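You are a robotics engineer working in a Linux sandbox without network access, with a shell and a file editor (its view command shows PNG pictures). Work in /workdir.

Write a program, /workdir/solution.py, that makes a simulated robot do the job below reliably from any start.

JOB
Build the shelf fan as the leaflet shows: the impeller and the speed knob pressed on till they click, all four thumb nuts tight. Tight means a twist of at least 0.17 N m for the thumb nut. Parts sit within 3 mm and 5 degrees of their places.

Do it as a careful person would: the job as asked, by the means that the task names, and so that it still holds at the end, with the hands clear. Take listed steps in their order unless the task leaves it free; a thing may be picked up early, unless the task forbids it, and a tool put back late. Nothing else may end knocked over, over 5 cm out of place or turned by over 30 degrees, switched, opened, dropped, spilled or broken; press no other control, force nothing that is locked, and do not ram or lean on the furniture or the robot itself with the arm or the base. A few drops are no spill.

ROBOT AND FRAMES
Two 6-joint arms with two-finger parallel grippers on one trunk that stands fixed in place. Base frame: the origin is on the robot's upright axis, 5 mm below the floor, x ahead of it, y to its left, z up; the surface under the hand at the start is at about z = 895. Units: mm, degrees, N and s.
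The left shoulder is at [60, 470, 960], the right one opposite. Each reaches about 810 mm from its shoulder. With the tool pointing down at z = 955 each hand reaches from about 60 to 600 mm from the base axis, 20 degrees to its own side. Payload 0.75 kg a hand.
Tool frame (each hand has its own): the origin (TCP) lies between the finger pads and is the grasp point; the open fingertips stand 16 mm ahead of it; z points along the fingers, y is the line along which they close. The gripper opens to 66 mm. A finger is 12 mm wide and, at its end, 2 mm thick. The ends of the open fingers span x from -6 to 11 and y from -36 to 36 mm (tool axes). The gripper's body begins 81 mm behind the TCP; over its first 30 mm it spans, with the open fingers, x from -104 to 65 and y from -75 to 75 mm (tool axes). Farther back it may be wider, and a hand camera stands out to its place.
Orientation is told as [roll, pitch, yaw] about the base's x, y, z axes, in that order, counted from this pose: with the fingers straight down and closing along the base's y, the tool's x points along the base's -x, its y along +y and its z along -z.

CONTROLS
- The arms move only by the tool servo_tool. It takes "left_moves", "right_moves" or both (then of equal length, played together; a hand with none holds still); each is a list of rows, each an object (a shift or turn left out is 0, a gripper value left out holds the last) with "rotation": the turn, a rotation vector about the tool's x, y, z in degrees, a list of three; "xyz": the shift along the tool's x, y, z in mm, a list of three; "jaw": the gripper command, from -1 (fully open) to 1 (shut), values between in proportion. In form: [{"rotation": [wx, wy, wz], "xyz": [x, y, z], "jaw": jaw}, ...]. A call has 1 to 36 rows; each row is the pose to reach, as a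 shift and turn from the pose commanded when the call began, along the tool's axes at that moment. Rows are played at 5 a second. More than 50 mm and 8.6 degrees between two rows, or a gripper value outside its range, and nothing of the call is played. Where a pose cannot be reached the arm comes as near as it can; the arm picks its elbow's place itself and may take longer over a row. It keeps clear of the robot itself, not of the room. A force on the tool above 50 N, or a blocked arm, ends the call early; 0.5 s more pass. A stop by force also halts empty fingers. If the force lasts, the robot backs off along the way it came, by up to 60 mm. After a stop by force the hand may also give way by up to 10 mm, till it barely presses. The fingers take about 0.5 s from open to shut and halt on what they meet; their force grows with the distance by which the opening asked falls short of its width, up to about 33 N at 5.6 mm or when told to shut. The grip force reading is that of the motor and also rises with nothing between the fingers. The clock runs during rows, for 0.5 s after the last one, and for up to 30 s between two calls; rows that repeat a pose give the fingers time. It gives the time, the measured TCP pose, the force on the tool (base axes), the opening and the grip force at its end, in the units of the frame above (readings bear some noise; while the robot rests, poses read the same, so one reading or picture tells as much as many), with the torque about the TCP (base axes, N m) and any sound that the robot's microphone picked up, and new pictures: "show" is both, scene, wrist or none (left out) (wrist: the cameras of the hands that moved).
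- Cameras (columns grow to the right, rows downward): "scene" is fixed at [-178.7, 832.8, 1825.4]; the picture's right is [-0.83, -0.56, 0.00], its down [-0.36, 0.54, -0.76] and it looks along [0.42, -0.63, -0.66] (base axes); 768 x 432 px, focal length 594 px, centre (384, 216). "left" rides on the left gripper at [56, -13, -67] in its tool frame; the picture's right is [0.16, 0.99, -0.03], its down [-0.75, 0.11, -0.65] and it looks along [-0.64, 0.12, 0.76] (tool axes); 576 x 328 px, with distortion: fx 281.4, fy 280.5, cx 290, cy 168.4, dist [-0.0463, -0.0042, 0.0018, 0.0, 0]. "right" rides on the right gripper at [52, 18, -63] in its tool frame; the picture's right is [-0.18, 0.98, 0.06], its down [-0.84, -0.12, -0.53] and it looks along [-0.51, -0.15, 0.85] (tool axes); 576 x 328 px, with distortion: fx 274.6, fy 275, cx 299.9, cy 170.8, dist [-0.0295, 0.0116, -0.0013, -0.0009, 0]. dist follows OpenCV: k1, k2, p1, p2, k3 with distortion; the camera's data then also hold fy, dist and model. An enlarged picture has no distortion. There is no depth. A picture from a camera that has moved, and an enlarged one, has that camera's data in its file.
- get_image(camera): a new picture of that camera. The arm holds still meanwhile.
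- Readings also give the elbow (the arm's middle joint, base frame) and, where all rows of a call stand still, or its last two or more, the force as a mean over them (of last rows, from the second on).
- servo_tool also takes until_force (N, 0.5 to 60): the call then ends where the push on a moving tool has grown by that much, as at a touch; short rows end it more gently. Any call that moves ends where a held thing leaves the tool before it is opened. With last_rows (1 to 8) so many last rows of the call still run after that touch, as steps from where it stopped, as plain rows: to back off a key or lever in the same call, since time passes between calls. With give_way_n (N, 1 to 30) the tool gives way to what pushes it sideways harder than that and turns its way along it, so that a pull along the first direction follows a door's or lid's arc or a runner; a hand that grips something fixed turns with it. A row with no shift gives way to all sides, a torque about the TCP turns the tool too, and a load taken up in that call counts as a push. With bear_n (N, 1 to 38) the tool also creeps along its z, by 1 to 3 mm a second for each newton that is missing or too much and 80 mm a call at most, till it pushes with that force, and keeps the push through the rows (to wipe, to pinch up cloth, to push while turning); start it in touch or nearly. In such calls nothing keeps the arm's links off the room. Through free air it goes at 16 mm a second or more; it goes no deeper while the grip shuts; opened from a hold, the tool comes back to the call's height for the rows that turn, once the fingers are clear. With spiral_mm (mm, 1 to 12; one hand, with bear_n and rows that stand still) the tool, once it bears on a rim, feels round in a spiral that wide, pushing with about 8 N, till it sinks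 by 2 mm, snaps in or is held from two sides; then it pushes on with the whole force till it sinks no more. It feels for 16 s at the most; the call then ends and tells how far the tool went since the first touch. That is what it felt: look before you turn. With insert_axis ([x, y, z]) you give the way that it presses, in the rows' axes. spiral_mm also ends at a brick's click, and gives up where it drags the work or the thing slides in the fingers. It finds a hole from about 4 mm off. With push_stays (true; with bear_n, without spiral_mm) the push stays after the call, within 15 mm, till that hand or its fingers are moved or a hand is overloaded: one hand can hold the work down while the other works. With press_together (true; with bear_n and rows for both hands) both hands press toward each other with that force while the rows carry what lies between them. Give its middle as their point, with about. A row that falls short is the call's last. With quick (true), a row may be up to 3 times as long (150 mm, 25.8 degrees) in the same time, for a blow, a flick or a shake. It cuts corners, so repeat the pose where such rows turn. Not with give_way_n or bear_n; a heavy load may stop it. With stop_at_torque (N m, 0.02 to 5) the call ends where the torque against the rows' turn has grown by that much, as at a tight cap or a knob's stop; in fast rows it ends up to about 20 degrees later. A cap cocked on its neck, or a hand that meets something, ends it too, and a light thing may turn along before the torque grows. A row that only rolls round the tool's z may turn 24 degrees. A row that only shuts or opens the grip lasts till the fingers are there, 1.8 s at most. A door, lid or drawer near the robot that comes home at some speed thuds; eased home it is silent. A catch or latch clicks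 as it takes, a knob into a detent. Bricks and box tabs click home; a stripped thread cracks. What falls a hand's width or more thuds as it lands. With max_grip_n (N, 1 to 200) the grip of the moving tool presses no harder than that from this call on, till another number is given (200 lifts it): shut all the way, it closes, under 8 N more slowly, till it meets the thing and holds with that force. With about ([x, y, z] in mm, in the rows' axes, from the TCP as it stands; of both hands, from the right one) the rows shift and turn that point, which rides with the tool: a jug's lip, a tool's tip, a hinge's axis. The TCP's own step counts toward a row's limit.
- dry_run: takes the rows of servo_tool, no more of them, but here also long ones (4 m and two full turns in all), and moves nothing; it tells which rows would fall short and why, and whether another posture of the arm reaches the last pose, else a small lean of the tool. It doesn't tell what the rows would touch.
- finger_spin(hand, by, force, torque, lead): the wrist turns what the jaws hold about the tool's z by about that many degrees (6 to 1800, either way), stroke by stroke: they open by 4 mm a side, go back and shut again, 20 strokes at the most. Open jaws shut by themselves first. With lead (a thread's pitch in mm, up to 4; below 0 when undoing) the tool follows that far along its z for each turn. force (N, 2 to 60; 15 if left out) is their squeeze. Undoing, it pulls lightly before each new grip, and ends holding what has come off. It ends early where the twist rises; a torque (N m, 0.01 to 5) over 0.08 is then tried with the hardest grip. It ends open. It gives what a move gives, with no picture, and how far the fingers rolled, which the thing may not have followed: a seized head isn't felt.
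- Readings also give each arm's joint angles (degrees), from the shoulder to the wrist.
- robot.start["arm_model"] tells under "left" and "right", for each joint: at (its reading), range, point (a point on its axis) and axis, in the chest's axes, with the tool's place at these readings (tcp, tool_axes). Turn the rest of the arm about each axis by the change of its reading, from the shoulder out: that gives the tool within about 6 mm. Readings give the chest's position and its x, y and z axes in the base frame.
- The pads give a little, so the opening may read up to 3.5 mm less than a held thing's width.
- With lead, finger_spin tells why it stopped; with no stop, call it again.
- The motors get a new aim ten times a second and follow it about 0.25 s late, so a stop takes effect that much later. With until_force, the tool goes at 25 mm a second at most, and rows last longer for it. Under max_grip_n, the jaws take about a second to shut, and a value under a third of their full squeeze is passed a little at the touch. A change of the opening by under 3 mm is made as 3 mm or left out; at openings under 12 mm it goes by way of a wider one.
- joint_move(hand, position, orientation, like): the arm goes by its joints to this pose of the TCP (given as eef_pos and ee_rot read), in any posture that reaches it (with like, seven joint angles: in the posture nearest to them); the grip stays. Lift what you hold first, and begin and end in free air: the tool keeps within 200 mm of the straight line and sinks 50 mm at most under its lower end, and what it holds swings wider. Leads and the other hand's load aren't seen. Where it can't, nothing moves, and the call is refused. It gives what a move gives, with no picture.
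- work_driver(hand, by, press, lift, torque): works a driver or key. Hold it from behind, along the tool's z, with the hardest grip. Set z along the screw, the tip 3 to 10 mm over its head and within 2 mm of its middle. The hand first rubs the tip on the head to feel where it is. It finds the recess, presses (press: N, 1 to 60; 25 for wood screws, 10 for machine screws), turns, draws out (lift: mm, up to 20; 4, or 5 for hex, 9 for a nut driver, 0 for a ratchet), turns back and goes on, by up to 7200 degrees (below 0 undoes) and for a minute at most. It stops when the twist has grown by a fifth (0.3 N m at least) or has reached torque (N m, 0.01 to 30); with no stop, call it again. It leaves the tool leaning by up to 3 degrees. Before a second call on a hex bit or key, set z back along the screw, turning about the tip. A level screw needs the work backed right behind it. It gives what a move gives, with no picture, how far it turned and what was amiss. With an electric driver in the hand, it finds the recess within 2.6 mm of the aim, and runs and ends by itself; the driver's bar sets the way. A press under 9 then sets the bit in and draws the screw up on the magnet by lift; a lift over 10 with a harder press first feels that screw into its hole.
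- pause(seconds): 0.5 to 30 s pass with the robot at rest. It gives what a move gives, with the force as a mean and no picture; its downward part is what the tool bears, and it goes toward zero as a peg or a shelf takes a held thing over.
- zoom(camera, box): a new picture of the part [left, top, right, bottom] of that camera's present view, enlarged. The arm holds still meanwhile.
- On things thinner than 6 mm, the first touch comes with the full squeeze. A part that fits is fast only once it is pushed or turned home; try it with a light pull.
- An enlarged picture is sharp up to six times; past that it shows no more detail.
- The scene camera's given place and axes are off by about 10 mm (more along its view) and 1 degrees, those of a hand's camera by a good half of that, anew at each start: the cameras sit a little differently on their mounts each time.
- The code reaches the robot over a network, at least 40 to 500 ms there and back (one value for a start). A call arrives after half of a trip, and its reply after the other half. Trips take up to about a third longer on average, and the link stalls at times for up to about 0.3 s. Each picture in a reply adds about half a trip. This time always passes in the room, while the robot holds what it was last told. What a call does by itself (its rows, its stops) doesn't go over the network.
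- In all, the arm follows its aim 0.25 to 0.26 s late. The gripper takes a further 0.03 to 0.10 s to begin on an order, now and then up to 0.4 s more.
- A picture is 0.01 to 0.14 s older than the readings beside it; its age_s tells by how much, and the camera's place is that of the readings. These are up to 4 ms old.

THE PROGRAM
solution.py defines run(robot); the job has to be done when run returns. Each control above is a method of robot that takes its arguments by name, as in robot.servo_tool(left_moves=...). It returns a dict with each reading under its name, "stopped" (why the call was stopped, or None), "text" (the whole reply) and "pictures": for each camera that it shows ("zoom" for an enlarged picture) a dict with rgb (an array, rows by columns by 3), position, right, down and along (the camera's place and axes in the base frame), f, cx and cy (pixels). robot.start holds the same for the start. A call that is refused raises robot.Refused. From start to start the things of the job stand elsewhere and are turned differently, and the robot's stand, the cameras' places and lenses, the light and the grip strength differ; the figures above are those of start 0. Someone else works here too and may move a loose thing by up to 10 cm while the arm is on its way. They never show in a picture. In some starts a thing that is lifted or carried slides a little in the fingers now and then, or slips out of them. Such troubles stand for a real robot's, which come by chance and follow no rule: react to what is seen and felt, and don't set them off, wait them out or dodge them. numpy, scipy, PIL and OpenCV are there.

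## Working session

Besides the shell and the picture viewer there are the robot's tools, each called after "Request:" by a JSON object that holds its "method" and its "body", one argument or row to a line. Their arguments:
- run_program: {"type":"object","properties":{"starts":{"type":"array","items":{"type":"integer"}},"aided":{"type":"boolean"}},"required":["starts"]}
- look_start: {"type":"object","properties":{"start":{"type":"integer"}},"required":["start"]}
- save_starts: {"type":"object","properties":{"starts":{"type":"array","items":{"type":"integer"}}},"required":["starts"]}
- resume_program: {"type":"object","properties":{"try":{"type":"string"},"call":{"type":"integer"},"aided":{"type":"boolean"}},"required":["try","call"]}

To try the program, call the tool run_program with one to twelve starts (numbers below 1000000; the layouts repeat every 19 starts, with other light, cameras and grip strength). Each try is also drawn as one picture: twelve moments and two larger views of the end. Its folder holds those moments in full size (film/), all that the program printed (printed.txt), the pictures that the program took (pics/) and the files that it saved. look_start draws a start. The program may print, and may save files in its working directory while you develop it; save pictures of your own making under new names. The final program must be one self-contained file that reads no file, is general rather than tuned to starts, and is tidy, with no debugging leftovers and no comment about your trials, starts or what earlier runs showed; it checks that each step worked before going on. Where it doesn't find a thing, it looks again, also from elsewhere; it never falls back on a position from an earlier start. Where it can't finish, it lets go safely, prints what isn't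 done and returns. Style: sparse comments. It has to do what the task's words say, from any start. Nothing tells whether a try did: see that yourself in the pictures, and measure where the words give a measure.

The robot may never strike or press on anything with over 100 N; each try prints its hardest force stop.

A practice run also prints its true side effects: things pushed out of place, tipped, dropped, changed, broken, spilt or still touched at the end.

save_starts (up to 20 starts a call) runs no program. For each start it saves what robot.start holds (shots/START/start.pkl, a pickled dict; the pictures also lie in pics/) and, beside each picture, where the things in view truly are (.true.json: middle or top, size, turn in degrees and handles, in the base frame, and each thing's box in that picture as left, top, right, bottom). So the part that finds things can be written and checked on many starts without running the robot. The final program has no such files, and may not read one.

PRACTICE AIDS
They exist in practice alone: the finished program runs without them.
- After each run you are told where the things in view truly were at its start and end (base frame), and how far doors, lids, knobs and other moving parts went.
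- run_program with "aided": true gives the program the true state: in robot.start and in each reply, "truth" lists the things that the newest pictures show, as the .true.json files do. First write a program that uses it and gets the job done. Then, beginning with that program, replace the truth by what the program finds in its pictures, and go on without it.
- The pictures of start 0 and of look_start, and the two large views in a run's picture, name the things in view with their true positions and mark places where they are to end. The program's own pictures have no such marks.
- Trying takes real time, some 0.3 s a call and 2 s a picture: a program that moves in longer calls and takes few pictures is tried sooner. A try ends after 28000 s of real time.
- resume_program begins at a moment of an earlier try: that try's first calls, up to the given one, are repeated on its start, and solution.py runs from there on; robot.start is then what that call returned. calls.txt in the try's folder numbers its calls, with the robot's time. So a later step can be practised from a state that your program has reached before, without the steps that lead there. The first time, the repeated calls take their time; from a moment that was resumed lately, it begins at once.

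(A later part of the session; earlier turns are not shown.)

```bash
cd /workdir && tail -22 src/b_camera.py; head -22 src/c_arm.py; cat src/h_job.py
```

```text
        across = 1.00001 * np.eye(3) - rays[:, :, None] * rays[:, None]
        points = np.linalg.solve(total(across), total(across @ guess[:, :, None]))[:, :, 0]
        G = np.array([self.sensitivity(v) for v in views])[owner]
        for softness in (2, 2, 1.5, 1, 1, 0.7, 0.7, 0.6, 0.6, 0.6):
            shares = [points[point[owner == k]] for k in range(len(views))]
            miss = np.vstack([v.project(p) for v, p in zip(views, shares)]) - pixels
            by_point, by_pose = map(np.concatenate, zip(*[v.slopes(p) for v, p in zip(views, shares)]))
            ahead = np.concatenate([v.pose.local(p)[:, 2] > 60 for v, p in zip(views, shares)])
            w = (ahead / 0.6 / (1 + (norm(miss) / softness) ** 2) ** 0.75)[:, None, None]
            A, B, r = w * by_pose @ G, w * by_point, w * miss[:, :, None]
            Bt, flat = B.transpose(0, 2, 1), A.reshape(-1, A.shape[2])
            inverse = np.linalg.inv(total(Bt @ B) + 1e-5 * np.eye(3))
            mixed, pull = total(Bt @ A), total(Bt @ r)
            gain = inverse @ mixed
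            information = flat.T @ flat + self.prior - np.einsum("nki,nkj->ij", mixed, gain)
            g = flat.T @ r.ravel() - self.pull - np.einsum("nki,nk->i", gain, pull[:, :, 0])
            step = -np.linalg.solve(information, g)
            points = points - (inverse @ pull)[:, :, 0] - gain @ step
            self.shift(step, views)
        self.keep(information)
        good = total((norm(miss) < 1.0) * ahead) >= 3
        return points[good & (np.trace(inverse, axis1=1, axis2=2) < 25)]


# ---------------------------------------------------------------- arms

WRIST = 200.0
STRETCH = 596.0
SINKING = np.array([0, 1.0, 0.6, 0, -1.6, 0])
STIFFNESS = np.array([30, 78, 50, 15, 28, 3])
JERK, REVERSAL_JERK = np.array([[0.5, 0.25, 0.2, 0.04, 0.04, 0.04], [0.9, 2.0, 0.8, 0.08, 0.08, 0.05]])


def jaw(width):
    return float(np.clip(1 - 2 * width / OPENING, -1, 1))


class Arm:
    """One arm, moved by true poses; allows for its joint offsets, sag and friction."""

    def __init__(self, rig, start, side):
        self.rig, self.side, self.chain = rig, side, Chain(start, side)
        self.sign = np.sign(self.chain.shoulder[1])
        self.calibration = np.zeros(len(CALIBRATION_SPREAD))


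# ---------------------------------------------------------------- the job

TWIST = 0.2  # N m; a nut is tight from 0.17


class Job:
    def __init__(self, robot):
        self.rig, self.seats = Rig(robot), []
        self.part = self.carried = None
        self.drawn_nearer, self.uncovered = False, []

    @property
    def height(self):
        """The tool's height for crossing the bench."""
        return self.kit.board.pose.p[2] + 125

    @property
    def built(self):
        return [self.kit.plate] + [seat.part for seat in self.seats if seat.part]

    @property
    def loose(self):
        return [part for part in self.kit.parts if part not in self.built]

    def nearer_arm(self, point):
        return min(self.rig.arms, key=lambda arm: norm(point - arm.chain.shoulder))

    def withdraw(self, arm):
        rest = Pose((260, 400 * arm.sign, self.height + 60), leaning(0, -20 * arm.sign))
        if norm(arm.pose.p - rest.p) > 30:
            arm.travel(rest, self.height)

    def reach(self, arm, pose, width=None):
        self.withdraw(self.rig.other(arm))
        arm.travel(arm.drawn_in(pose), self.height, width, 0.4 if self.carried else 1.0)

    # ------------------------------------------------------------ looking

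    def get_bearings(self, shift=0.0):
        views, calibration = survey(self.rig, shift), Calibration(self.rig.arms)
        calibration.fit(views)
        chart = Chart(views)
        kit = self.kit = Kit(chart)
        self.rig.feel_friction()
        for shape in kit.CONTENTS:
            kit.find(chart, shape)
        for arm in self.rig.arms[::-1]:
            views += [self.look(arm, kit.plate.at((u, 0, 25)), 100, swing) for u, swing in ((0, -25), (-35, 25))]
        fit = kit.adjust(views, calibration)
        note('adjust', fit.quality, kit.scale, [a.slack for a in self.rig.arms], [s.name for s in kit.CONTENTS if kit.missing(s)])
        self.planner = Planner(self.rig, kit)
        studs = sorted(FAN + CORNERS, key=lambda at: -kit.plate.at(np.r_[at, 0])[0])
        self.seats = [Seat(kit.plate, shape, at, *heights) for shape, places, heights in (
            (SPACER, studs, (PLATE_TOP, 3.4, STUD_TOP)),
            (FRAME, [FAN], (14.4, 15.4, STUD_TOP)),
            (IMPELLER, [FAN], (21.0, 22.8, 52.4)),
            (GUARD, [FAN], (52.4, 53.4, STUD_TOP)),
            (NUT, studs, (55.9, 60.9, STUD_TOP)),
            (KNOB, [SHAFT], (27.0, 29.0, SHAFT_TOP))) for at in places]

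    def face(self, arm, point, radius, swing=0, lean=0):
        """Takes the camera to where it sees a ball round the point past the fingertips."""
        camera = self.rig.camera_mount(arm).p
        for slant in range(lean, 46, 5):
            R = leaning(slant, arm.azimuth(point) + swing)
            sight = R @ unit(TIP + X * max(0, 20 - radius / 5) - camera)
            distance = max(110 + radius, (point[2] - (R @ camera)[2] - self.height + 15) / sight[2])
            pose = Pose(point - R @ camera - distance * sight, R)
            if arm.joints(pose) is not None:
                break
        self.reach(arm, pose, OPENING)

    def look(self, arm, point, radius, swing=0, lean=0):
        self.face(arm, point, radius, swing, lean)
        return self.rig.close_up(arm, point, radius)

    def inspect(self, part):
        """Looks closely at a loose part; says whether it is there."""
        arm, middle = self.nearer_arm(part.middle), part.middle
        views = [self.look(arm, middle, part.shape.radius + 14, swing, lean) for swing, lean in ((35, 20), (-15, 0))]
        fit = self.kit.locate(part, views)
        show('inspect', fit)
        keep('inspect', self, views, part, middle)
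        return fit.quality > part.shape.seen

    def search(self, shape, near):
        """Looks for one more part of this shape, first near the point, then all over the bench."""
        kit = self.kit
        grid = [kit.board.at((u, v, 0)) for u in np.linspace(-1, 1, 7) * BOARD_HALF[0] for v in (-140, -10, 120)]
        for point in [kit.resting(near).p] + sorted(grid, key=lambda p: norm(p - near)):
            arm, views, known = self.nearer_arm(point), [], len(kit.parts)
            for swing in (50, 0, -50):
                self.face(arm, point, 110, swing)
                views.append(self.rig.picture(arm))
            keep('search', self, views, shape, point)
            kit.find(Chart(views, point[:2] - 160, point[:2] + 160), shape, 72)
            note('search', point, [p.pose.p for p in kit.parts[known:]])
            for part in kit.parts[known:]:
                if not self.inspect(part):
                    kit.parts.remove(part)
            if len(kit.parts) > known:
                return

    def refit(self, part, view, free):
        """Corrects the part's pose by one more picture, if that shows it."""
        before = part.pose
        fit = Fit([part], free, [view], self.kit.parts).search(4).refine()
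        show('refit', fit)
        note('   by', before.step_to(part.pose))
        if fit.quality < part.shape.seen:
            part.pose = before
        return part.pose is not before

    def glance(self, arm, part, lift=0.3):
        view = self.rig.close_up(arm, part.middle, part.shape.radius + 8)
        if not self.refit(part, view, freedom(1.2, lift, 0.1, 0.5)):
            raise Trouble(f"the {part.shape.name} is not where it was")

    def is_seated(self, seat, part, rise):
        """Looks where the plate now is, and whether the part sits on its seat at about this height."""
        arm, found = min(self.rig.arms, key=lambda arm: norm(arm.pose.p - seat.pose.p)), False
        for swing in (0, -35, 35):
            inward, ahead = 0.6 * (self.kit.plate.at((-15, 0, 40)) - seat.pose.p), toward(arm.azimuth(seat.pose.p) + swing)
            view = self.look(arm, seat.pose.p + inward - ahead * max(0, inward @ ahead), 90, swing)
            part.pose = seat.pose.shifted(Z * rise)
            if self.kit.follow([other for other in self.built if other is not part] + [part], view):
                view, found = self.rig.close_up(arm, part.middle, part.shape.radius + 12), True
                seen = self.refit(part, view, freedom(1, 1.5, 1, 0.5))
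                note('seated?', seen, seat.pose.local(part.pose.p), part.pose.tilt)
                if seen and seat.bears(part, rise):
                    return True
            arm = self.nearer_arm(seat.pose.p)
        if seat.part and not found:
            raise Trouble("the wall plate is not where it was")
        return False

    # ------------------------------------------------------------ handling

    def pick(self, plan):
        arm, part = plan.arm, plan.part
        self.reach(arm, plan.pick(max(26, part.shape.height - part.shape.grip_above + 5)), plan.opening)
        self.glance(arm, part)
        arm.settle(plan.pick(20), tolerance=2, level=8)
        for rise in (10, 3, 0):
            arm.nudge(plan.pick(rise))
        arm.settle(plan.pick(), tolerance=1)
        note('at pick', plan.pick().step_to(arm.pose), arm.force)
        if norm(arm.pose(TIP) - plan.pick()(TIP)) > 4:
            raise Trouble(f"the fingers did not get round the {part.shape.name}")
        hold = arm.pose.inverse() * part.pose
        arm.grip(0)
        self.carried, plan.hold = plan, hold.shifted(-Y * hold(Z * part.shape.height / 2)[1])
        arm.go(arm.drawn_in(plan.pick(25)), 10)
        self.feel_hold(plan)

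    def holds(self, plan):
        plan.part.pose = plan.arm.pose * plan.hold
        return plan.arm.width > 3

    def feel_hold(self, plan):
        if not self.holds(plan):
            raise Trouble(f"the {plan.part.shape.name} is not in the fingers")

    def check_hold(self, plan):
        """Measures how the part sits in the fingers."""
        def attempt(pose, spread):
            free = spread * freedom(1, 1, 3, 1.5)
            return Fit([Part(part.shape, pose, part.scale)], free, [view]).search(4 * spread).refine()

        arm, part = plan.arm, plan.part
        self.feel_hold(plan)
        view, before = self.rig.close_up(arm, part.middle, part.shape.radius + 8), part.pose
        near, far = attempt(before, 1), attempt(before, 3)
        if near.quality < part.shape.seen:
            far = finest([far, attempt(far.parts[0].pose, 3)])
        fit = far if far.quality > near.quality + 0.08 else near
        show('hold', fit)
        note('   moved in hand', before.step_to(fit.parts[0].pose), arm.width, near.quality, far.quality)
        if fit.quality < part.shape.seen * (0.55 if part.shape is KNOB else 0.85):  # the knob is as dark as the fingers
            raise Trouble(f"the {part.shape.name} sits badly in the fingers")
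        part.pose = fit.parts[0].pose
        plan.hold = arm.pose.inverse() * part.pose

    def lower(self, plan):
        """Lowers the held part to its target, with a wiggle or two where it catches."""
        arm, shortfall, free, wiggles = plan.arm, 0.0, plan.arm.offset, 2 * (plan.depth > 0)
        while plan.risen > 0.8 and self.holds(plan):
            before = plan.risen
            aim = max(0.0, before - (3 if before > plan.depth - 4 or before < 5 else min(10, before - 2)))
            if shortfall < (12 if arm.force[2] < 6.5 else 1):
                arm.nudge(plan.place(aim), plan.hold.p)
            elif wiggles and before > 2:
                arm.wiggle(plan.place(before), plan.hold.p)
                wiggles, shortfall = wiggles - 1, 4.0
                note('WIGGLE', before, plan.risen)
            else:
                break
            if plan.risen > (aim + before) / 2 or arm.force[2] > 6.5:
                shortfall += max(plan.risen - aim, 3 * (before < 2), 0.5)
            else:
                shortfall, free = 0.0, arm.offset
            note('  lower', aim, plan.target.pose.local(arm.pose(plan.hold.p)), arm.force, shortfall)
        arm.offset = free

    def put(self, plan):
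        arm, part = plan.arm, plan.part
        hover = plan.depth + HOVER
        self.reach(arm, plan.place(hover + 12))
        for aside in [np.zeros(3)] * 2 + list(1.5 * toward(np.array([0, 120, 240]))):
            if plan.depth:
                self.check_hold(plan)
                if self.planner.clearance(arm, plan.place(), part) < -2.5:
                    raise Trouble(f"the {part.shape.name} has turned in the fingers")
            if plan.risen > hover + 8:
                arm.nudge(arm.drawn_in(plan.place(hover + 5)), plan.hold.p)
            plan.aside = aside
            arm.settle(plan.place(hover), plan.hold.p, 0.6 if plan.depth else 3, 3)
            self.lower(plan)
            if plan.risen < max(2.0, plan.depth - 30) or not plan.depth:
                break
            note('BLOCKED', plan.risen)
            arm.go(plan.place(hover + 3), 8)
            arm.trim()
        else:
            raise Trouble(f"the {part.shape.name} does not go onto its seat")
        self.release(plan)
        arm.go(arm.drawn_in(plan.place(max(hover, 15) + 8)), 10)

    def release(self, plan):
        arm = plan.arm
        if arm.force[2] > 5:
            arm.go(arm.pose)
        self.holds(plan)
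        arm.grip(max(plan.part.width, arm.width + 1) + 8)
        self.carried = None

    def let_go(self):
        """Sets down what is held, and lifts the hands off the work."""
        plan = self.carried
        if plan:
            plan.arm.grip(0)
            if not self.holds(plan):
                plan.part.pose, self.carried = self.kit.resting(plan.part.middle, plan.part.pose.yaw), None
            elif self.planner.park(plan):
                self.put(plan)
            else:
                plan.target, plan.lie = Spot(self.kit.resting(plan.part.pose.p)), Pose()
                plan.lie.R = plan.target.pose.R.T @ plan.part.pose.R
                self.lower(plan)
                self.release(plan)
        for arm in self.rig.arms:
            if arm.pose.p[2] < self.height - 25:
                arm.go(arm.pose)
                arm.grip(arm.width + 8)
                arm.go(arm.drawn_in(arm.pose.shifted(Z * (self.height - arm.pose.p[2]))), 15)

    # ------------------------------------------------------------ fastening

    def press(self, seat):
        """Pushes on the part's top with shut fingers till it clicks."""
        part, (arm, lean, low, high) = seat.part, self.planner.sweep(seat)
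        R = seat.pose.R @ leaning(lean, (low + high) / 2)
        touch = Pose(part.at(Z * part.shape.height) - R @ (TIP + X * min(4, lean)), R)
        note('press', arm.side, lean, high - low)
        self.reach(arm, touch.shifted(Z * 12), 0)
        arm.settle(touch.shifted(Z * 4), tolerance=1)
        arm.nudge(touch)
        for _ in range(16):
            if self.rig.clicked or arm.force[2] > 42 or not arm.bear(-4 * Z):
                break
            note('  bear', touch.step_to(arm.pose), arm.force)
        arm.go(arm.pose)
        arm.go(arm.drawn_in(touch.shifted(Z * 20)), 10)
        if not self.rig.clicked:
            raise Trouble(f"the {part.shape.name} did not click")
        return True

    def screw(self, seat):
        """Runs the nut down stroke by stroke; says whether slow turns in fresh grips met the twist asked for."""
        def hand(lift=0.0):
            return arm.drawn_in(Pose(nut.pose.p + Z * lift, seat.pose.R) * grasp(nut, lean, high), 5)

        def twist(by, step, shift=0.0, **options):
            """Turns the nut and bears down meanwhile, so that the light fan stays in its nest."""
            shares = np.r_[np.linspace(0, 1, int(by / step) + 3)[1:], 1]
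            track = arm.track([arm.pose.turned(-by * s * seat.pose.axis, nut.pose.p).shifted(shift * s) for s in shares])
            arm.offset = np.zeros(6)
            aims = arm.led(track) + [arm.pressing(q, -5 * Z) for q in track]
            return self.rig.play({arm: [aims[0] - track[0] + arm.q]}) and self.rig.play({arm: aims}, quick=True, **options)

        nut, (arm, lean, low, high) = seat.part, self.planner.sweep(seat, 13)
        note('screw', arm.side, lean, high - low)
        # The loose board is kept from creeping; at the end of the arm's reach it is drawn a little nearer.
        outward, span = toward(arm.azimuth(nut.pose.p)), high - low
        drawing = span < 36 and not self.drawn_nearer
        home = nut.pose.p - 18 * outward * drawing
        total, slow, firm = 0.0, 0, 0
        self.reach(arm, hand(18), nut.width + 13)
        while firm < 3 and total < 3200:
            if total:
                arm.travel(hand(15), hand(30).p[2], pace=2.5)
            before = nut.pose
            self.glance(arm, nut, 0.8)
            self.kit.move(before.step_to(nut.pose) * [1, 1, 0, 0, 0, 0], nut)
            creep = (nut.pose.p - home) @ outward
            if drawing and creep < 3:
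                self.drawn_nearer = True
                return self.screw(seat)
            arm.settle(hand(15), tolerance=2.5, level=8)
            for lift in (5, 0):
                arm.nudge(hand(lift))
            arm.settle(hand(), tolerance=1.4)
            note('  at', hand().step_to(arm.pose)[:3], 'rise', seat.pose.local(nut.pose.p)[2], 'creep', creep, nut.pose.p - home, nut_yaw(nut))
            arm.grip(0)
            start, stroke = arm.pose, np.clip(span - 8, 12, 36) if slow else span
            through = twist(stroke, 2 if slow else 10, -outward * np.clip(0.5 * creep, -3, 3) * (not slow),
                            stop_at_torque=TWIST if slow else 0.7 * TWIST)
            note('  stroke', slow, through, 'turned', turn_vector(start.R @ arm.pose.R.T)[2], arm.force, arm.torque, arm.width)
            met = slow and "torque" in self.rig.stop and arm.width > 3
            if met:
                twist(8, 2)
                note('  last', arm.torque)
            turned = wrap(heading(start.R[:, 1]) - heading(arm.pose.R[:, 1]) - stroke / 2) + stroke / 2
            held = arm.pose(TIP)
            arm.relax()
            arm.grip(nut.width + 13)
            note('  spring', held - start(TIP), arm.pose(TIP) - held)
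            total += max(turned, 40 if slow else 20)
            slow = max(slow - 1, int(total > 2600)) if through else 4
            firm = firm + 1 if met else max(firm - 1, 0)
        arm.go(arm.drawn_in(arm.pose.shifted(Z * 25)), 10)
        return firm > 0

    # ------------------------------------------------------------ the leaflet's steps

    def uncover(self, shape):
        """The move that sets aside a large part which may hide a missing one."""
        covers = [part for part in 2 * (self.kit.all(FRAME) + self.kit.all(IMPELLER)) if part in self.loose]
        for cover in covers[len(self.uncovered):]:
            self.part = cover
            if not self.inspect(cover):
                raise Trouble(f"the {cover.shape.name} is not where it was")
            self.uncovered.append(cover.middle)
            plan = self.planner.aside(cover, cover.middle)
            if plan:
                return plan
        raise Missing(f"a {shape.name} was not found")

    def next_plan(self, seat):
        """The move that brings a part onto the seat, or nearer to it, or clears the way for it."""
        def on_hand():
            return [part for part in self.loose if part.shape is seat.shape]

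        planner = self.planner
        if not on_hand():
            self.kit.failures.clear()
            tallest = max(self.loose + [self.kit.board], key=lambda part: part.shape.height)
            self.search(seat.shape, [tallest.middle, *self.uncovered][-1])
        if not on_hand():
            return self.uncover(seat.shape)
        plan = cheapest(planner.direct(part, seat) for part in on_hand())
        part = self.part = plan.part if plan else min(on_hand(), key=lambda part: part.middle[0])
        if not self.inspect(part):
            raise Trouble(f"the {part.shape.name} is not where it was")
        plan = planner.towards(part, seat)
        for other in sorted(self.loose, key=lambda other: other.distance(part.middle)):
            if not plan and other is not part and other.distance(part.middle) < 100:
                self.part = other
                plan = self.inspect(other) and planner.aside(other, part.middle)
        plan = plan or planner.aside(part)
        if not plan:
            raise Trouble(f"no hand gets at the {part.shape.name}")
        note('PLAN', plan.part.shape.name, plan.arm.side, 'lean', 180 - plan.hold.tilt, 'cost', plan.cost, type(plan.target).__name__, plan.target.pose.p, plan.lie.p[2])
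        return plan

    def advance(self, seat):
        if not seat.part:
            plan = self.next_plan(seat)
            self.part = plan.part
            self.pick(plan)
            self.rig.clicked = False
            if plan.target is not seat:
                self.check_hold(plan)
            self.put(plan)
            if plan.target is not seat:
                return
            if not self.is_seated(seat, plan.part, seat.loose):
                raise Trouble(f"the {seat.shape.name} is not on its seat")
            seat.part = plan.part
        self.part = seat.part
        if seat.shape in (IMPELLER, KNOB, NUT):
            fast = self.screw(seat) if seat.shape is NUT else self.press(seat)
            if not self.is_seated(seat, seat.part, 0):
                raise Trouble(f"the {seat.shape.name} is not home")
            if not fast:
                print("A thumb nut is home, but the pads slipped before its twist could be measured.")
        seat.done, self.part = True, None

    def recover(self, seat):
        """Frees the hands and finds out where the last part has got to."""
        self.let_go()
        part = self.part
        if not part:
            return
        place, offset = part.pose, seat.pose.local(part.pose.p)
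        if part.shape is seat.shape and norm(offset[:2]) < 15:
            if self.is_seated(seat, part, np.clip(offset[2], 0, seat.loose) if seat.part else seat.loose):
                seat.part = part
                return
        part.pose, seat.part, self.part = place, None, None
        self.kit.failures.append(part.middle)
        if self.kit.given_up(part) or not self.inspect(part):
            self.kit.parts.remove(part)
            self.search(part.shape, place.p)
        for twin in (other for other in self.seats if other.shape is seat.shape):
            twin.part = twin.part or next((part for part in self.loose if twin.bears(part, twin.loose)), None)

    def fill(self, seat):
        trouble = None
        for _ in range(12):
            try:
                if trouble:
                    self.recover(seat)
                trouble = None
                self.advance(seat)
            except Missing:
                raise
            except (Trouble, self.rig.robot.Refused) as error:
                trouble = error
                print(f"Trying again: {trouble}.")
                note('TROUBLE', trouble)
            if seat.done:
                return
        raise Trouble(f"the {seat.shape.name} could not be fitted")

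    def build(self):
        try:
            self.get_bearings()
        except Trouble as trouble:
            print(f"Looking again from elsewhere: {trouble}.")
            self.get_bearings(20 * X + 15 * Z)
        for seat in self.seats:
            if not seat.done:
                checkpoint(self)
                self.fill(seat)

    def finish(self):
        if self.seats:
            self.let_go()
            for arm in self.rig.arms:
                self.withdraw(arm)


def run(robot):
    job = Job(robot)
    for stage in (job.build, job.finish):
        try:
            stage()
        except Exception as trouble:
            note('STOPPED', __import__('traceback').format_exc())
            print(f"Stopped: {trouble}.")
    left = [seat.shape.name for seat in job.seats if not seat.done] if job.seats else ["all parts"]
    print("Not fitted: " + ", ".join(left) + "." if left else "The fan is built.")
```

```bash
cd /workdir && cat src/g_plan.py src/e_shapes.py
```

```text
# ---------------------------------------------------------------- planning grasps

LEANS = (0, 6, 12, 17, 22, 26, 30, 34, 37, 40, 43, 46, 49)
HOVER = 5.0


def hand_points(arm, width):
    """Points on the hand's outside, in tool axes, and the room that each needs."""
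    fingers = []
    for back in np.r_[0:40:3, 40:98:7]:
        inner, half = width / 2 + 0.11 * min(back, 45), np.interp(back, [0, 60], [5.5, 28])
        thickness = np.interp(back, [0, 32, 42, 60], [2.5, 12.5, 21, 25])
        for y, spread in ((inner, half), (inner + thickness / 2, 0.9 * half), (inner + thickness, 0.8 * half)):
            fingers += [TIP + (x, side * y, -back) for x in np.linspace(-spread, spread, 5) for side in (1, -1)]
    body = [(x, y, z) for x in (-36, 36) for y in range(-75, 76, 10) for z in (-81, -105, -130)]
    body += [(x, y, -81) for x in (-104, -85, -60, 50, 65) for y in range(-25, 26, 10)]
    body += list(arm.rig.camera_mount(arm)([(x, y, -2) for x in (-12, -4, 4, 12) for y in (-12, 0, 12)]))
    return np.array(fingers + body), np.repeat([0, 4], [len(fingers), len(body)])


def grasp(part, lean, azimuth):
    """The tool's pose in the part's axes."""
    sine, R = np.sin(np.radians(lean)), leaning(lean, azimuth)
    tip = Z * (part.shape.grip_above * part.scale + 1.5 + 5.5 * abs(sine)) + 3.5 * sine * toward(azimuth)
    if part.shape is FRAME:
        tip[2] += 0.4 * max(0, abs(lean) - 30)  # keeps the fingers off its wall
    elif abs(lean) > LEANS[-1]:
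        tip = Z * (part.shape.height + part.shape.grip_above) * part.scale / 2 + 3.5 * R[:, 2]
    return Pose(tip - R @ TIP, R)


def resting_tilt(lean):
    """The tilt in which a part can be set down when the fingers lean this much against its axis."""
    return np.sign(lean) * (0 if abs(lean) < 62 else 90 if abs(lean) < 145 else 180)


class Seat:
    """Where a part belongs, with the heights of its foot: at home, let go, and first touching."""

    def __init__(self, plate, shape, at, home, loose, entry):
        self.plate, self.shape, self.place = plate, shape, np.r_[at, home]
        self.loose, self.depth = (loose - home) * plate.scale, (entry - home) * plate.scale
        self.part, self.done = None, False

    @property
    def pose(self):
        return Pose(self.plate.at(self.place), self.plate.pose.R)

    def bears(self, part, rise):
        lie = self.pose.inverse() * part.pose
        return part.shape is self.shape and norm(lie.p[:2]) < 2.5 and lie.p[2] < rise + 3.2 and lie.tilt < 5


class Spot:
    """A free place on the board."""

    def __init__(self, pose):
        self.pose, self.loose, self.depth = pose, 0.0, 0.0


class Plan:
    """One pick and place: hold is the part's pose in the tool's axes, lie that in the target's."""

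    def __init__(self, arm, part, cost, hold, opening):
        self.arm, self.part, self.cost, self.hold, self.opening = arm, part, cost, hold, opening
        self.target, self.lie, self.aside = None, None, np.zeros(3)

    @property
    def depth(self):
        return max(0.0, self.target.depth - self.lie.p[2])

    @property
    def risen(self):
        return self.target.pose.local(self.arm.pose(self.hold.p))[2] - self.lie.p[2]

    def pick(self, rise=0.0):
        return (self.part.pose * self.hold.inverse()).shifted(Z * rise)

    def place(self, rise=0.0):
        return self.target.pose * self.lie.shifted(Z * rise + self.aside) * self.hold.inverse()


def cheapest(plans):
    return min((plan for plan in plans if plan and plan.cost < np.inf), key=lambda plan: plan.cost, default=None)


class Planner:
    def __init__(self, rig, kit):
        self.rig, self.kit, self.hands = rig, kit, {}

    def clearance(self, arm, pose, part, spare=8):
        width = round(part.width + spare)
        if (arm, width) not in self.hands:
            self.hands[arm, width] = hand_points(arm, width)
        points, room = self.hands[arm, width]
        points, board = pose(points), self.kit.board
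        heights = board.pose.local(points)[:, 2] + BOARD_THICKNESS * board.scale - room
        if not 0 < heights.min() < 95:
            return heights.min()
        points, room = points[heights < 95], room[heights < 95]
        return min((other.distance(points) - room).min() + 3 * (other is board) for other in self.kit.parts + [board]
                   if other is not part and norm(other.pose.p - pose.p) < other.shape.radius + 190 or other is board)

    def effort(self, arm, pose, rise, part, spare=8):
        """What it costs to come down on this pose from a height; infinite if it can't be done."""
        top = pose.shifted(Z * rise)
        if max(arm.stretch(top), arm.stretch(pose)) > STRETCH or pose.tilt < 128 or abs(pose.R[2, 1]) > 0.3:
            return np.inf
        gap = min(self.clearance(arm, pose.shifted(Z * z), part, spare) for z in (0, 12))
        q = arm.joints(pose) if gap > 0.5 else None
        if q is None or np.abs(q[3:]).max() > 155 or arm.joints(top, q) is None:
            return np.inf
        return (0.6 * max(0, arm.stretch(top) - 565) + 5 * max(0, 3.5 - gap) + 20 * abs(pose.R[2, 1])
                + 0.05 * abs(q[3]) + 0.04 * abs(q[5]) + 0.5 * max(0, 30 - q[4]))

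    def take(self, arm, part, lean, azimuths=range(0, 360, 15)):
        """The cheapest way to take the part, or None."""
        if part.shape is FRAME and abs(lean) > 40:
            return None
        plans = []
        for azimuth in azimuths:
            tool = grasp(part, lean, azimuth)
            for spare, extra in ((12, 0), (6, 5)):
                cost = self.effort(arm, part.pose * tool, 25, part, spare) + extra
                plans.append(Plan(arm, part, cost + 0.3 * abs(lean) + 0.01 * lean ** 2, tool.inverse(), part.width + spare))
                if cost < 5:
                    break
        return cheapest(plans)

    def places(self, arm, part, target, lean):
        """Cost, azimuth and height of the ways to let the part go at the target, cheapest first."""
        ways = []
        slides = np.arange(0, max(1, target.depth - 20), 6) if part.shape is SPACER else [0]
        for azimuth in arm.azimuth(target.pose.p) - target.pose.yaw + np.arange(-60, 61, 10):
            for height in target.loose + np.array(slides):
                pose = target.pose * grasp(part, lean, azimuth).shifted(Z * height)
                cost = self.effort(arm, pose, target.depth - height + HOVER + 6, part)
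                ways.append((cost + 0.4 * height, azimuth, height))
                if cost < np.inf:
                    break
        return sorted(way for way in ways if way[0] < np.inf)

    def direct(self, part, target):
        """The best way to take the part and bring it to the target in one grip, or None."""
        best = None
        for lean in LEANS:
            if best and best.cost < 0.3 * lean + 0.01 * lean ** 2:
                break
            for arm in self.rig.arms:
                for cost, azimuth, height in self.places(arm, part, target, lean)[:6 if part.shape.square else 1]:
                    plan = self.take(arm, part, lean, azimuth + np.arange(0, 360, 90 if part.shape.square else 15))
                    if plan:
                        plan.target, plan.lie = target, grasp(part, lean, azimuth).shifted(Z * height) * plan.hold
                        plan.cost += cost
                        best = cheapest([best, plan])
        return best

    def spots(self, part, squared=False):
        """Free places on the board for the part; squared with the plate, it can stand nearer to that."""
        kit, radius = self.kit, part.shape.radius * part.scale
        half = (BOARD_HALF - 25) * kit.scale
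        grid = [(u, v, 1) for u in np.linspace(-half[0], half[0], 45) for v in np.linspace(-half[1], half[1], 15)]
        points = kit.board.pose(grid)
        gaps = [(np.abs(kit.plate.pose.local(points)[:, :2]) - (NEST_HALF - 21 * squared) * kit.scale).max(1)]
        gaps += [norm((points - other.pose.p)[:, :2]) - other.shape.radius * kit.scale
                 for other in kit.parts if other not in (part, kit.plate)]
        free = points[np.min(gaps, 0) > max(radius + 4, 32)]
        return [Spot(kit.resting(point, kit.board.pose.yaw)) for point in free]

    def by_way_of_board(self, part, target):
        """A plan that sets the part down where an arm can take it on to the target."""
        def reach(point):
            return [norm(point - arm.chain.shoulder) for arm in self.rig.arms]

        arms = [np.argmin(reach(part.pose.p)), np.argmin(reach(target.pose.p))]
        spots = self.spots(part, part.shape.square)
        for spot in sorted(spots, key=lambda spot: np.abs(np.take(reach(spot.pose.p), arms) - 480).max())[:12:2]:
            first = self.direct(part, spot)
            if first:
                now, part.pose = part.pose, spot.pose * first.lie
                second, part.pose = self.direct(part, target), now
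                if second:
                    first.cost += second.cost + 8
                    return first
        return None

    def pinches(self, part):
        """Ways to take a small part however the fingers fit, where no proper grip does."""
        hull = part.at(part.shape.hull) - part.middle
        for arm, lean, swing, depth in product(self.rig.arms, range(-20, 55, 5), range(-150, 151, 10), (11, 6)):
            R = leaning(lean, arm.azimuth(part.middle) + swing)
            pose = Pose(part.middle + Z * (hull[:, 2].max() - depth) - R @ TIP, R)
            opening = np.ptp(hull @ R[:, 1]) + 7
            cost = self.effort(arm, pose, 15, part, opening - part.width) + opening - 3 * depth
            yield Plan(arm, part, cost, pose.inverse() * part.pose, opening)

    def aside(self, part, away_from=None):
        """A plan that only sets the part down elsewhere, more upright if it has toppled."""
        leans = LEANS if part.pose.tilt < 8 else range(-175, 180, 10)
        plan = cheapest(self.take(arm, part, lean) for arm in self.rig.arms for lean in leans)
        if not plan and part.shape in Kit.COLOURS:
            plan = cheapest(self.pinches(part))
        return plan and self.park(plan, away_from)

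    def can_raise(self, part, pose):
        """Whether the part, lying like this, could be turned a quarter further upright."""
        now, part.pose = part.pose, pose
        plan, part.pose = cheapest(self.take(arm, part, pose.tilt - 45) for arm in self.rig.arms), now
        return plan is not None

    def park(self, plan, away_from=None):
        """Makes a free place within easy reach the plan's target."""
        arm, part, axis = plan.arm, plan.part, plan.hold.axis
        lean = heading(-axis[[2, 0]]) * (abs(axis[1]) < 0.7)
        lean = np.clip(lean - resting_tilt(lean), -43, 43)
        spots = [spot for spot in self.spots(part)
                 if away_from is None or norm(spot.pose.p - away_from) > part.shape.radius + 90]
        plan.target = None
        for spot in sorted(spots, key=lambda spot: abs(norm(spot.pose.p - arm.chain.shoulder) - 420))[:60]:
            ways = []
            for swing in range(-150, 151, 30):
                R = leaning(lean, arm.azimuth(spot.pose.p) - spot.pose.yaw + swing) @ plan.hold.R
                lie = Pose(-Z * part.scale * (part.shape.hull @ R[2]).min(), R)
                ways.append((self.effort(arm, spot.pose * lie * plan.hold.inverse(), 25, part), lie))
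            for cost, lie in sorted((way for way in ways if way[0] < 20), key=lambda way: way[0]):
                good = lie.tilt < 60 or self.can_raise(part, spot.pose * lie)
                if good or not plan.target:
                    plan.target, plan.lie = spot, lie
                if good:
                    return plan
        return plan.target and plan

    def towards(self, part, seat):
        """The best next move for a part that belongs on the seat, or None."""
        plan = self.direct(part, seat)
        if not plan or plan.cost > 40:
            plan = cheapest([plan, self.by_way_of_board(part, seat)])
        if not plan and part.pose.tilt > 8 or part.pose.tilt > 60:
            plan = self.aside(part) or plan
        return plan

    def sweep(self, seat, spare=8):
        """Arm, lean and the azimuths between which the hand can best turn round a seated part."""
        runs = []
        for arm in self.rig.arms:
            for lean in LEANS:
                first = None
                for azimuth in arm.azimuth(seat.pose.p) - seat.pose.yaw + np.arange(-110, 111, 5):
                    if self.effort(arm, seat.pose * grasp(seat.part, lean, azimuth), 0, seat.part, spare) == np.inf:
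                        first = None
                        continue
                    first = azimuth if first is None else first
                    runs.append((1900 / (azimuth - first + 1) + 0.3 * lean, arm, lean, first, azimuth))
        if not runs:
            raise Trouble(f"no hand gets at the {seat.shape.name} on its seat")
        return min(runs, key=lambda entry: entry[0])[1:]


# ---------------------------------------------------------------- the kit's parts, at full size

CORNERS = 52.5 * np.array([(1, 1), (1, -1), (-1, 1), (-1, -1)])
FAN, SHAFT = np.array([-34.85, 0]), np.array([73.3, 0])
PLATE_TOP, STUD_TOP, BOX_TOP, SHAFT_TOP, MOTOR_TOP, EYE_TOP = 2.4, 66.4, 26.0, 38.6, 24.5, 3.5
NEST_HALF = np.array([117, 82])
BOARD_MIDDLE, BOARD_HALF, BOARD_THICKNESS = np.array([0, -35, 0]), np.array([380, 140]), 8.0

BOARD, PLATE = Shape("kit board"), Shape("wall plate", seen=0.35)
SPACER = Shape("spacer", grip_width=17.8, grip_above=1)
FRAME = Shape("frame", grip_width=30.5, grip_above=8, square=True)
IMPELLER = Shape("impeller", grip_width=41, grip_above=20, seen=0.35)
GUARD = Shape("guard", grip_width=27.2, grip_above=3.5, square=True)
NUT = Shape("thumb nut", grip_width=24.8, grip_above=3)
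KNOB = Shape("speed knob", grip_width=22.8, grip_above=3)


def draw_shapes():
    BOARD.solid(BOARD_HALF, -BOARD_THICKNESS, 0, corner=8)

    PLATE.solid((104.6, 69.6), 0, PLATE_TOP, corner=1)
    PLATE.outline((104.85, 69.9), PLATE_TOP, 22)
    PLATE.solid((22.3, 31.7), PLATE_TOP, BOX_TOP - 0.3, SHAFT, 2)
    PLATE.outline((22.6, 32), BOX_TOP - 0.15, 3, SHAFT)
    PLATE.post(2.93, BOX_TOP, SHAFT_TOP - 1, SHAFT)
    for side in (1, -1):
        PLATE.ring(2.92, PLATE_TOP, (73.15, 52.1 * side))
    for corner in CORNERS:
        PLATE.post(2.33, PLATE_TOP, STUD_TOP - 1.5, FAN + corner)
        PLATE.ring(1.1, STUD_TOP, FAN + corner)

    SPACER.post(8.9, 0.1, 11.9, bore=4.2)
    for radius, z in ((8.9, 0.1), (8.8, 11.9), (4.13, 12), (2.85, 10.9), (4.13, 0)):
        SPACER.ring(radius, z)

    FRAME.solid((59.8, 59.8), 0.5, 37.5, corner=6, bore=57)
    FRAME.outline((60.1, 60.1), 37.5, 7)
    FRAME.outline((60, 60), 0.1, 7)
    FRAME.post(15.25, 5.7, 22.1)
    for radius, z in ((56.85, 37.9), (56.9, 0), (15.5, 22.1), (13, MOTOR_TOP), (15.3, 5.7)):
        FRAME.ring(radius, z)

    IMPELLER.solid((54, 54), 0, 19, corner=54)
    IMPELLER.post(20.5, 21, 28.6)
    for radius, z in ((20.5, 28.6), (19.1, 30.1), (20.65, 20.3)):
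        IMPELLER.ring(radius, z)

    GUARD.post(13.6, 3, 15.7)
    GUARD.ring(13.6, 15.7)
    GUARD.ring(12.45, 17.15)
    for wire in (27.65, 42.85, 58.05):
        GUARD.solid((wire + 0.2, wire + 0.2), 2.4, 2.8, corner=wire + 0.2, bore=wire - 0.2)
        GUARD.ring(wire - 1, 2.6)
        GUARD.ring(wire + 1, 2.6)
    for corner in CORNERS:
        FRAME.ring(3.07, 38, corner)
        GUARD.solid((7.7, 7.7), 0, EYE_TOP - 0.2, corner, 7.7, 3.3)
        GUARD.ring(7.7, EYE_TOP, corner)
        GUARD.ring(3.08, EYE_TOP, corner)
        out = unit(np.r_[corner, 0])
        for side in (3 * np.cross(Z, out), 3 * np.cross(out, Z)):
            FRAME.line(23 * out + side + 3.7 * Z, 54 * out + side + 3.7 * Z)
            GUARD.line(15 * out + side + 3 * Z, 65 * out + side + 3 * Z)

    NUT.post(6.8, 0, 5, bore=4)
    NUT.post(12.35, 5, 15, bore=2.7)
    for radius, z in ((4, 0), (6.6, 0), (2.7, 1.2), (12.15, 5), (12.15, 15), (2.62, 15)):
        NUT.ring(radius, z)

    KNOB.post(11.35, 0, 15.7)
    for radius, z in ((3.3, 0), (11.35, 0), (11.25, 15.7), (9.85, 17.2)):
        KNOB.ring(radius, z)


draw_shapes()
```

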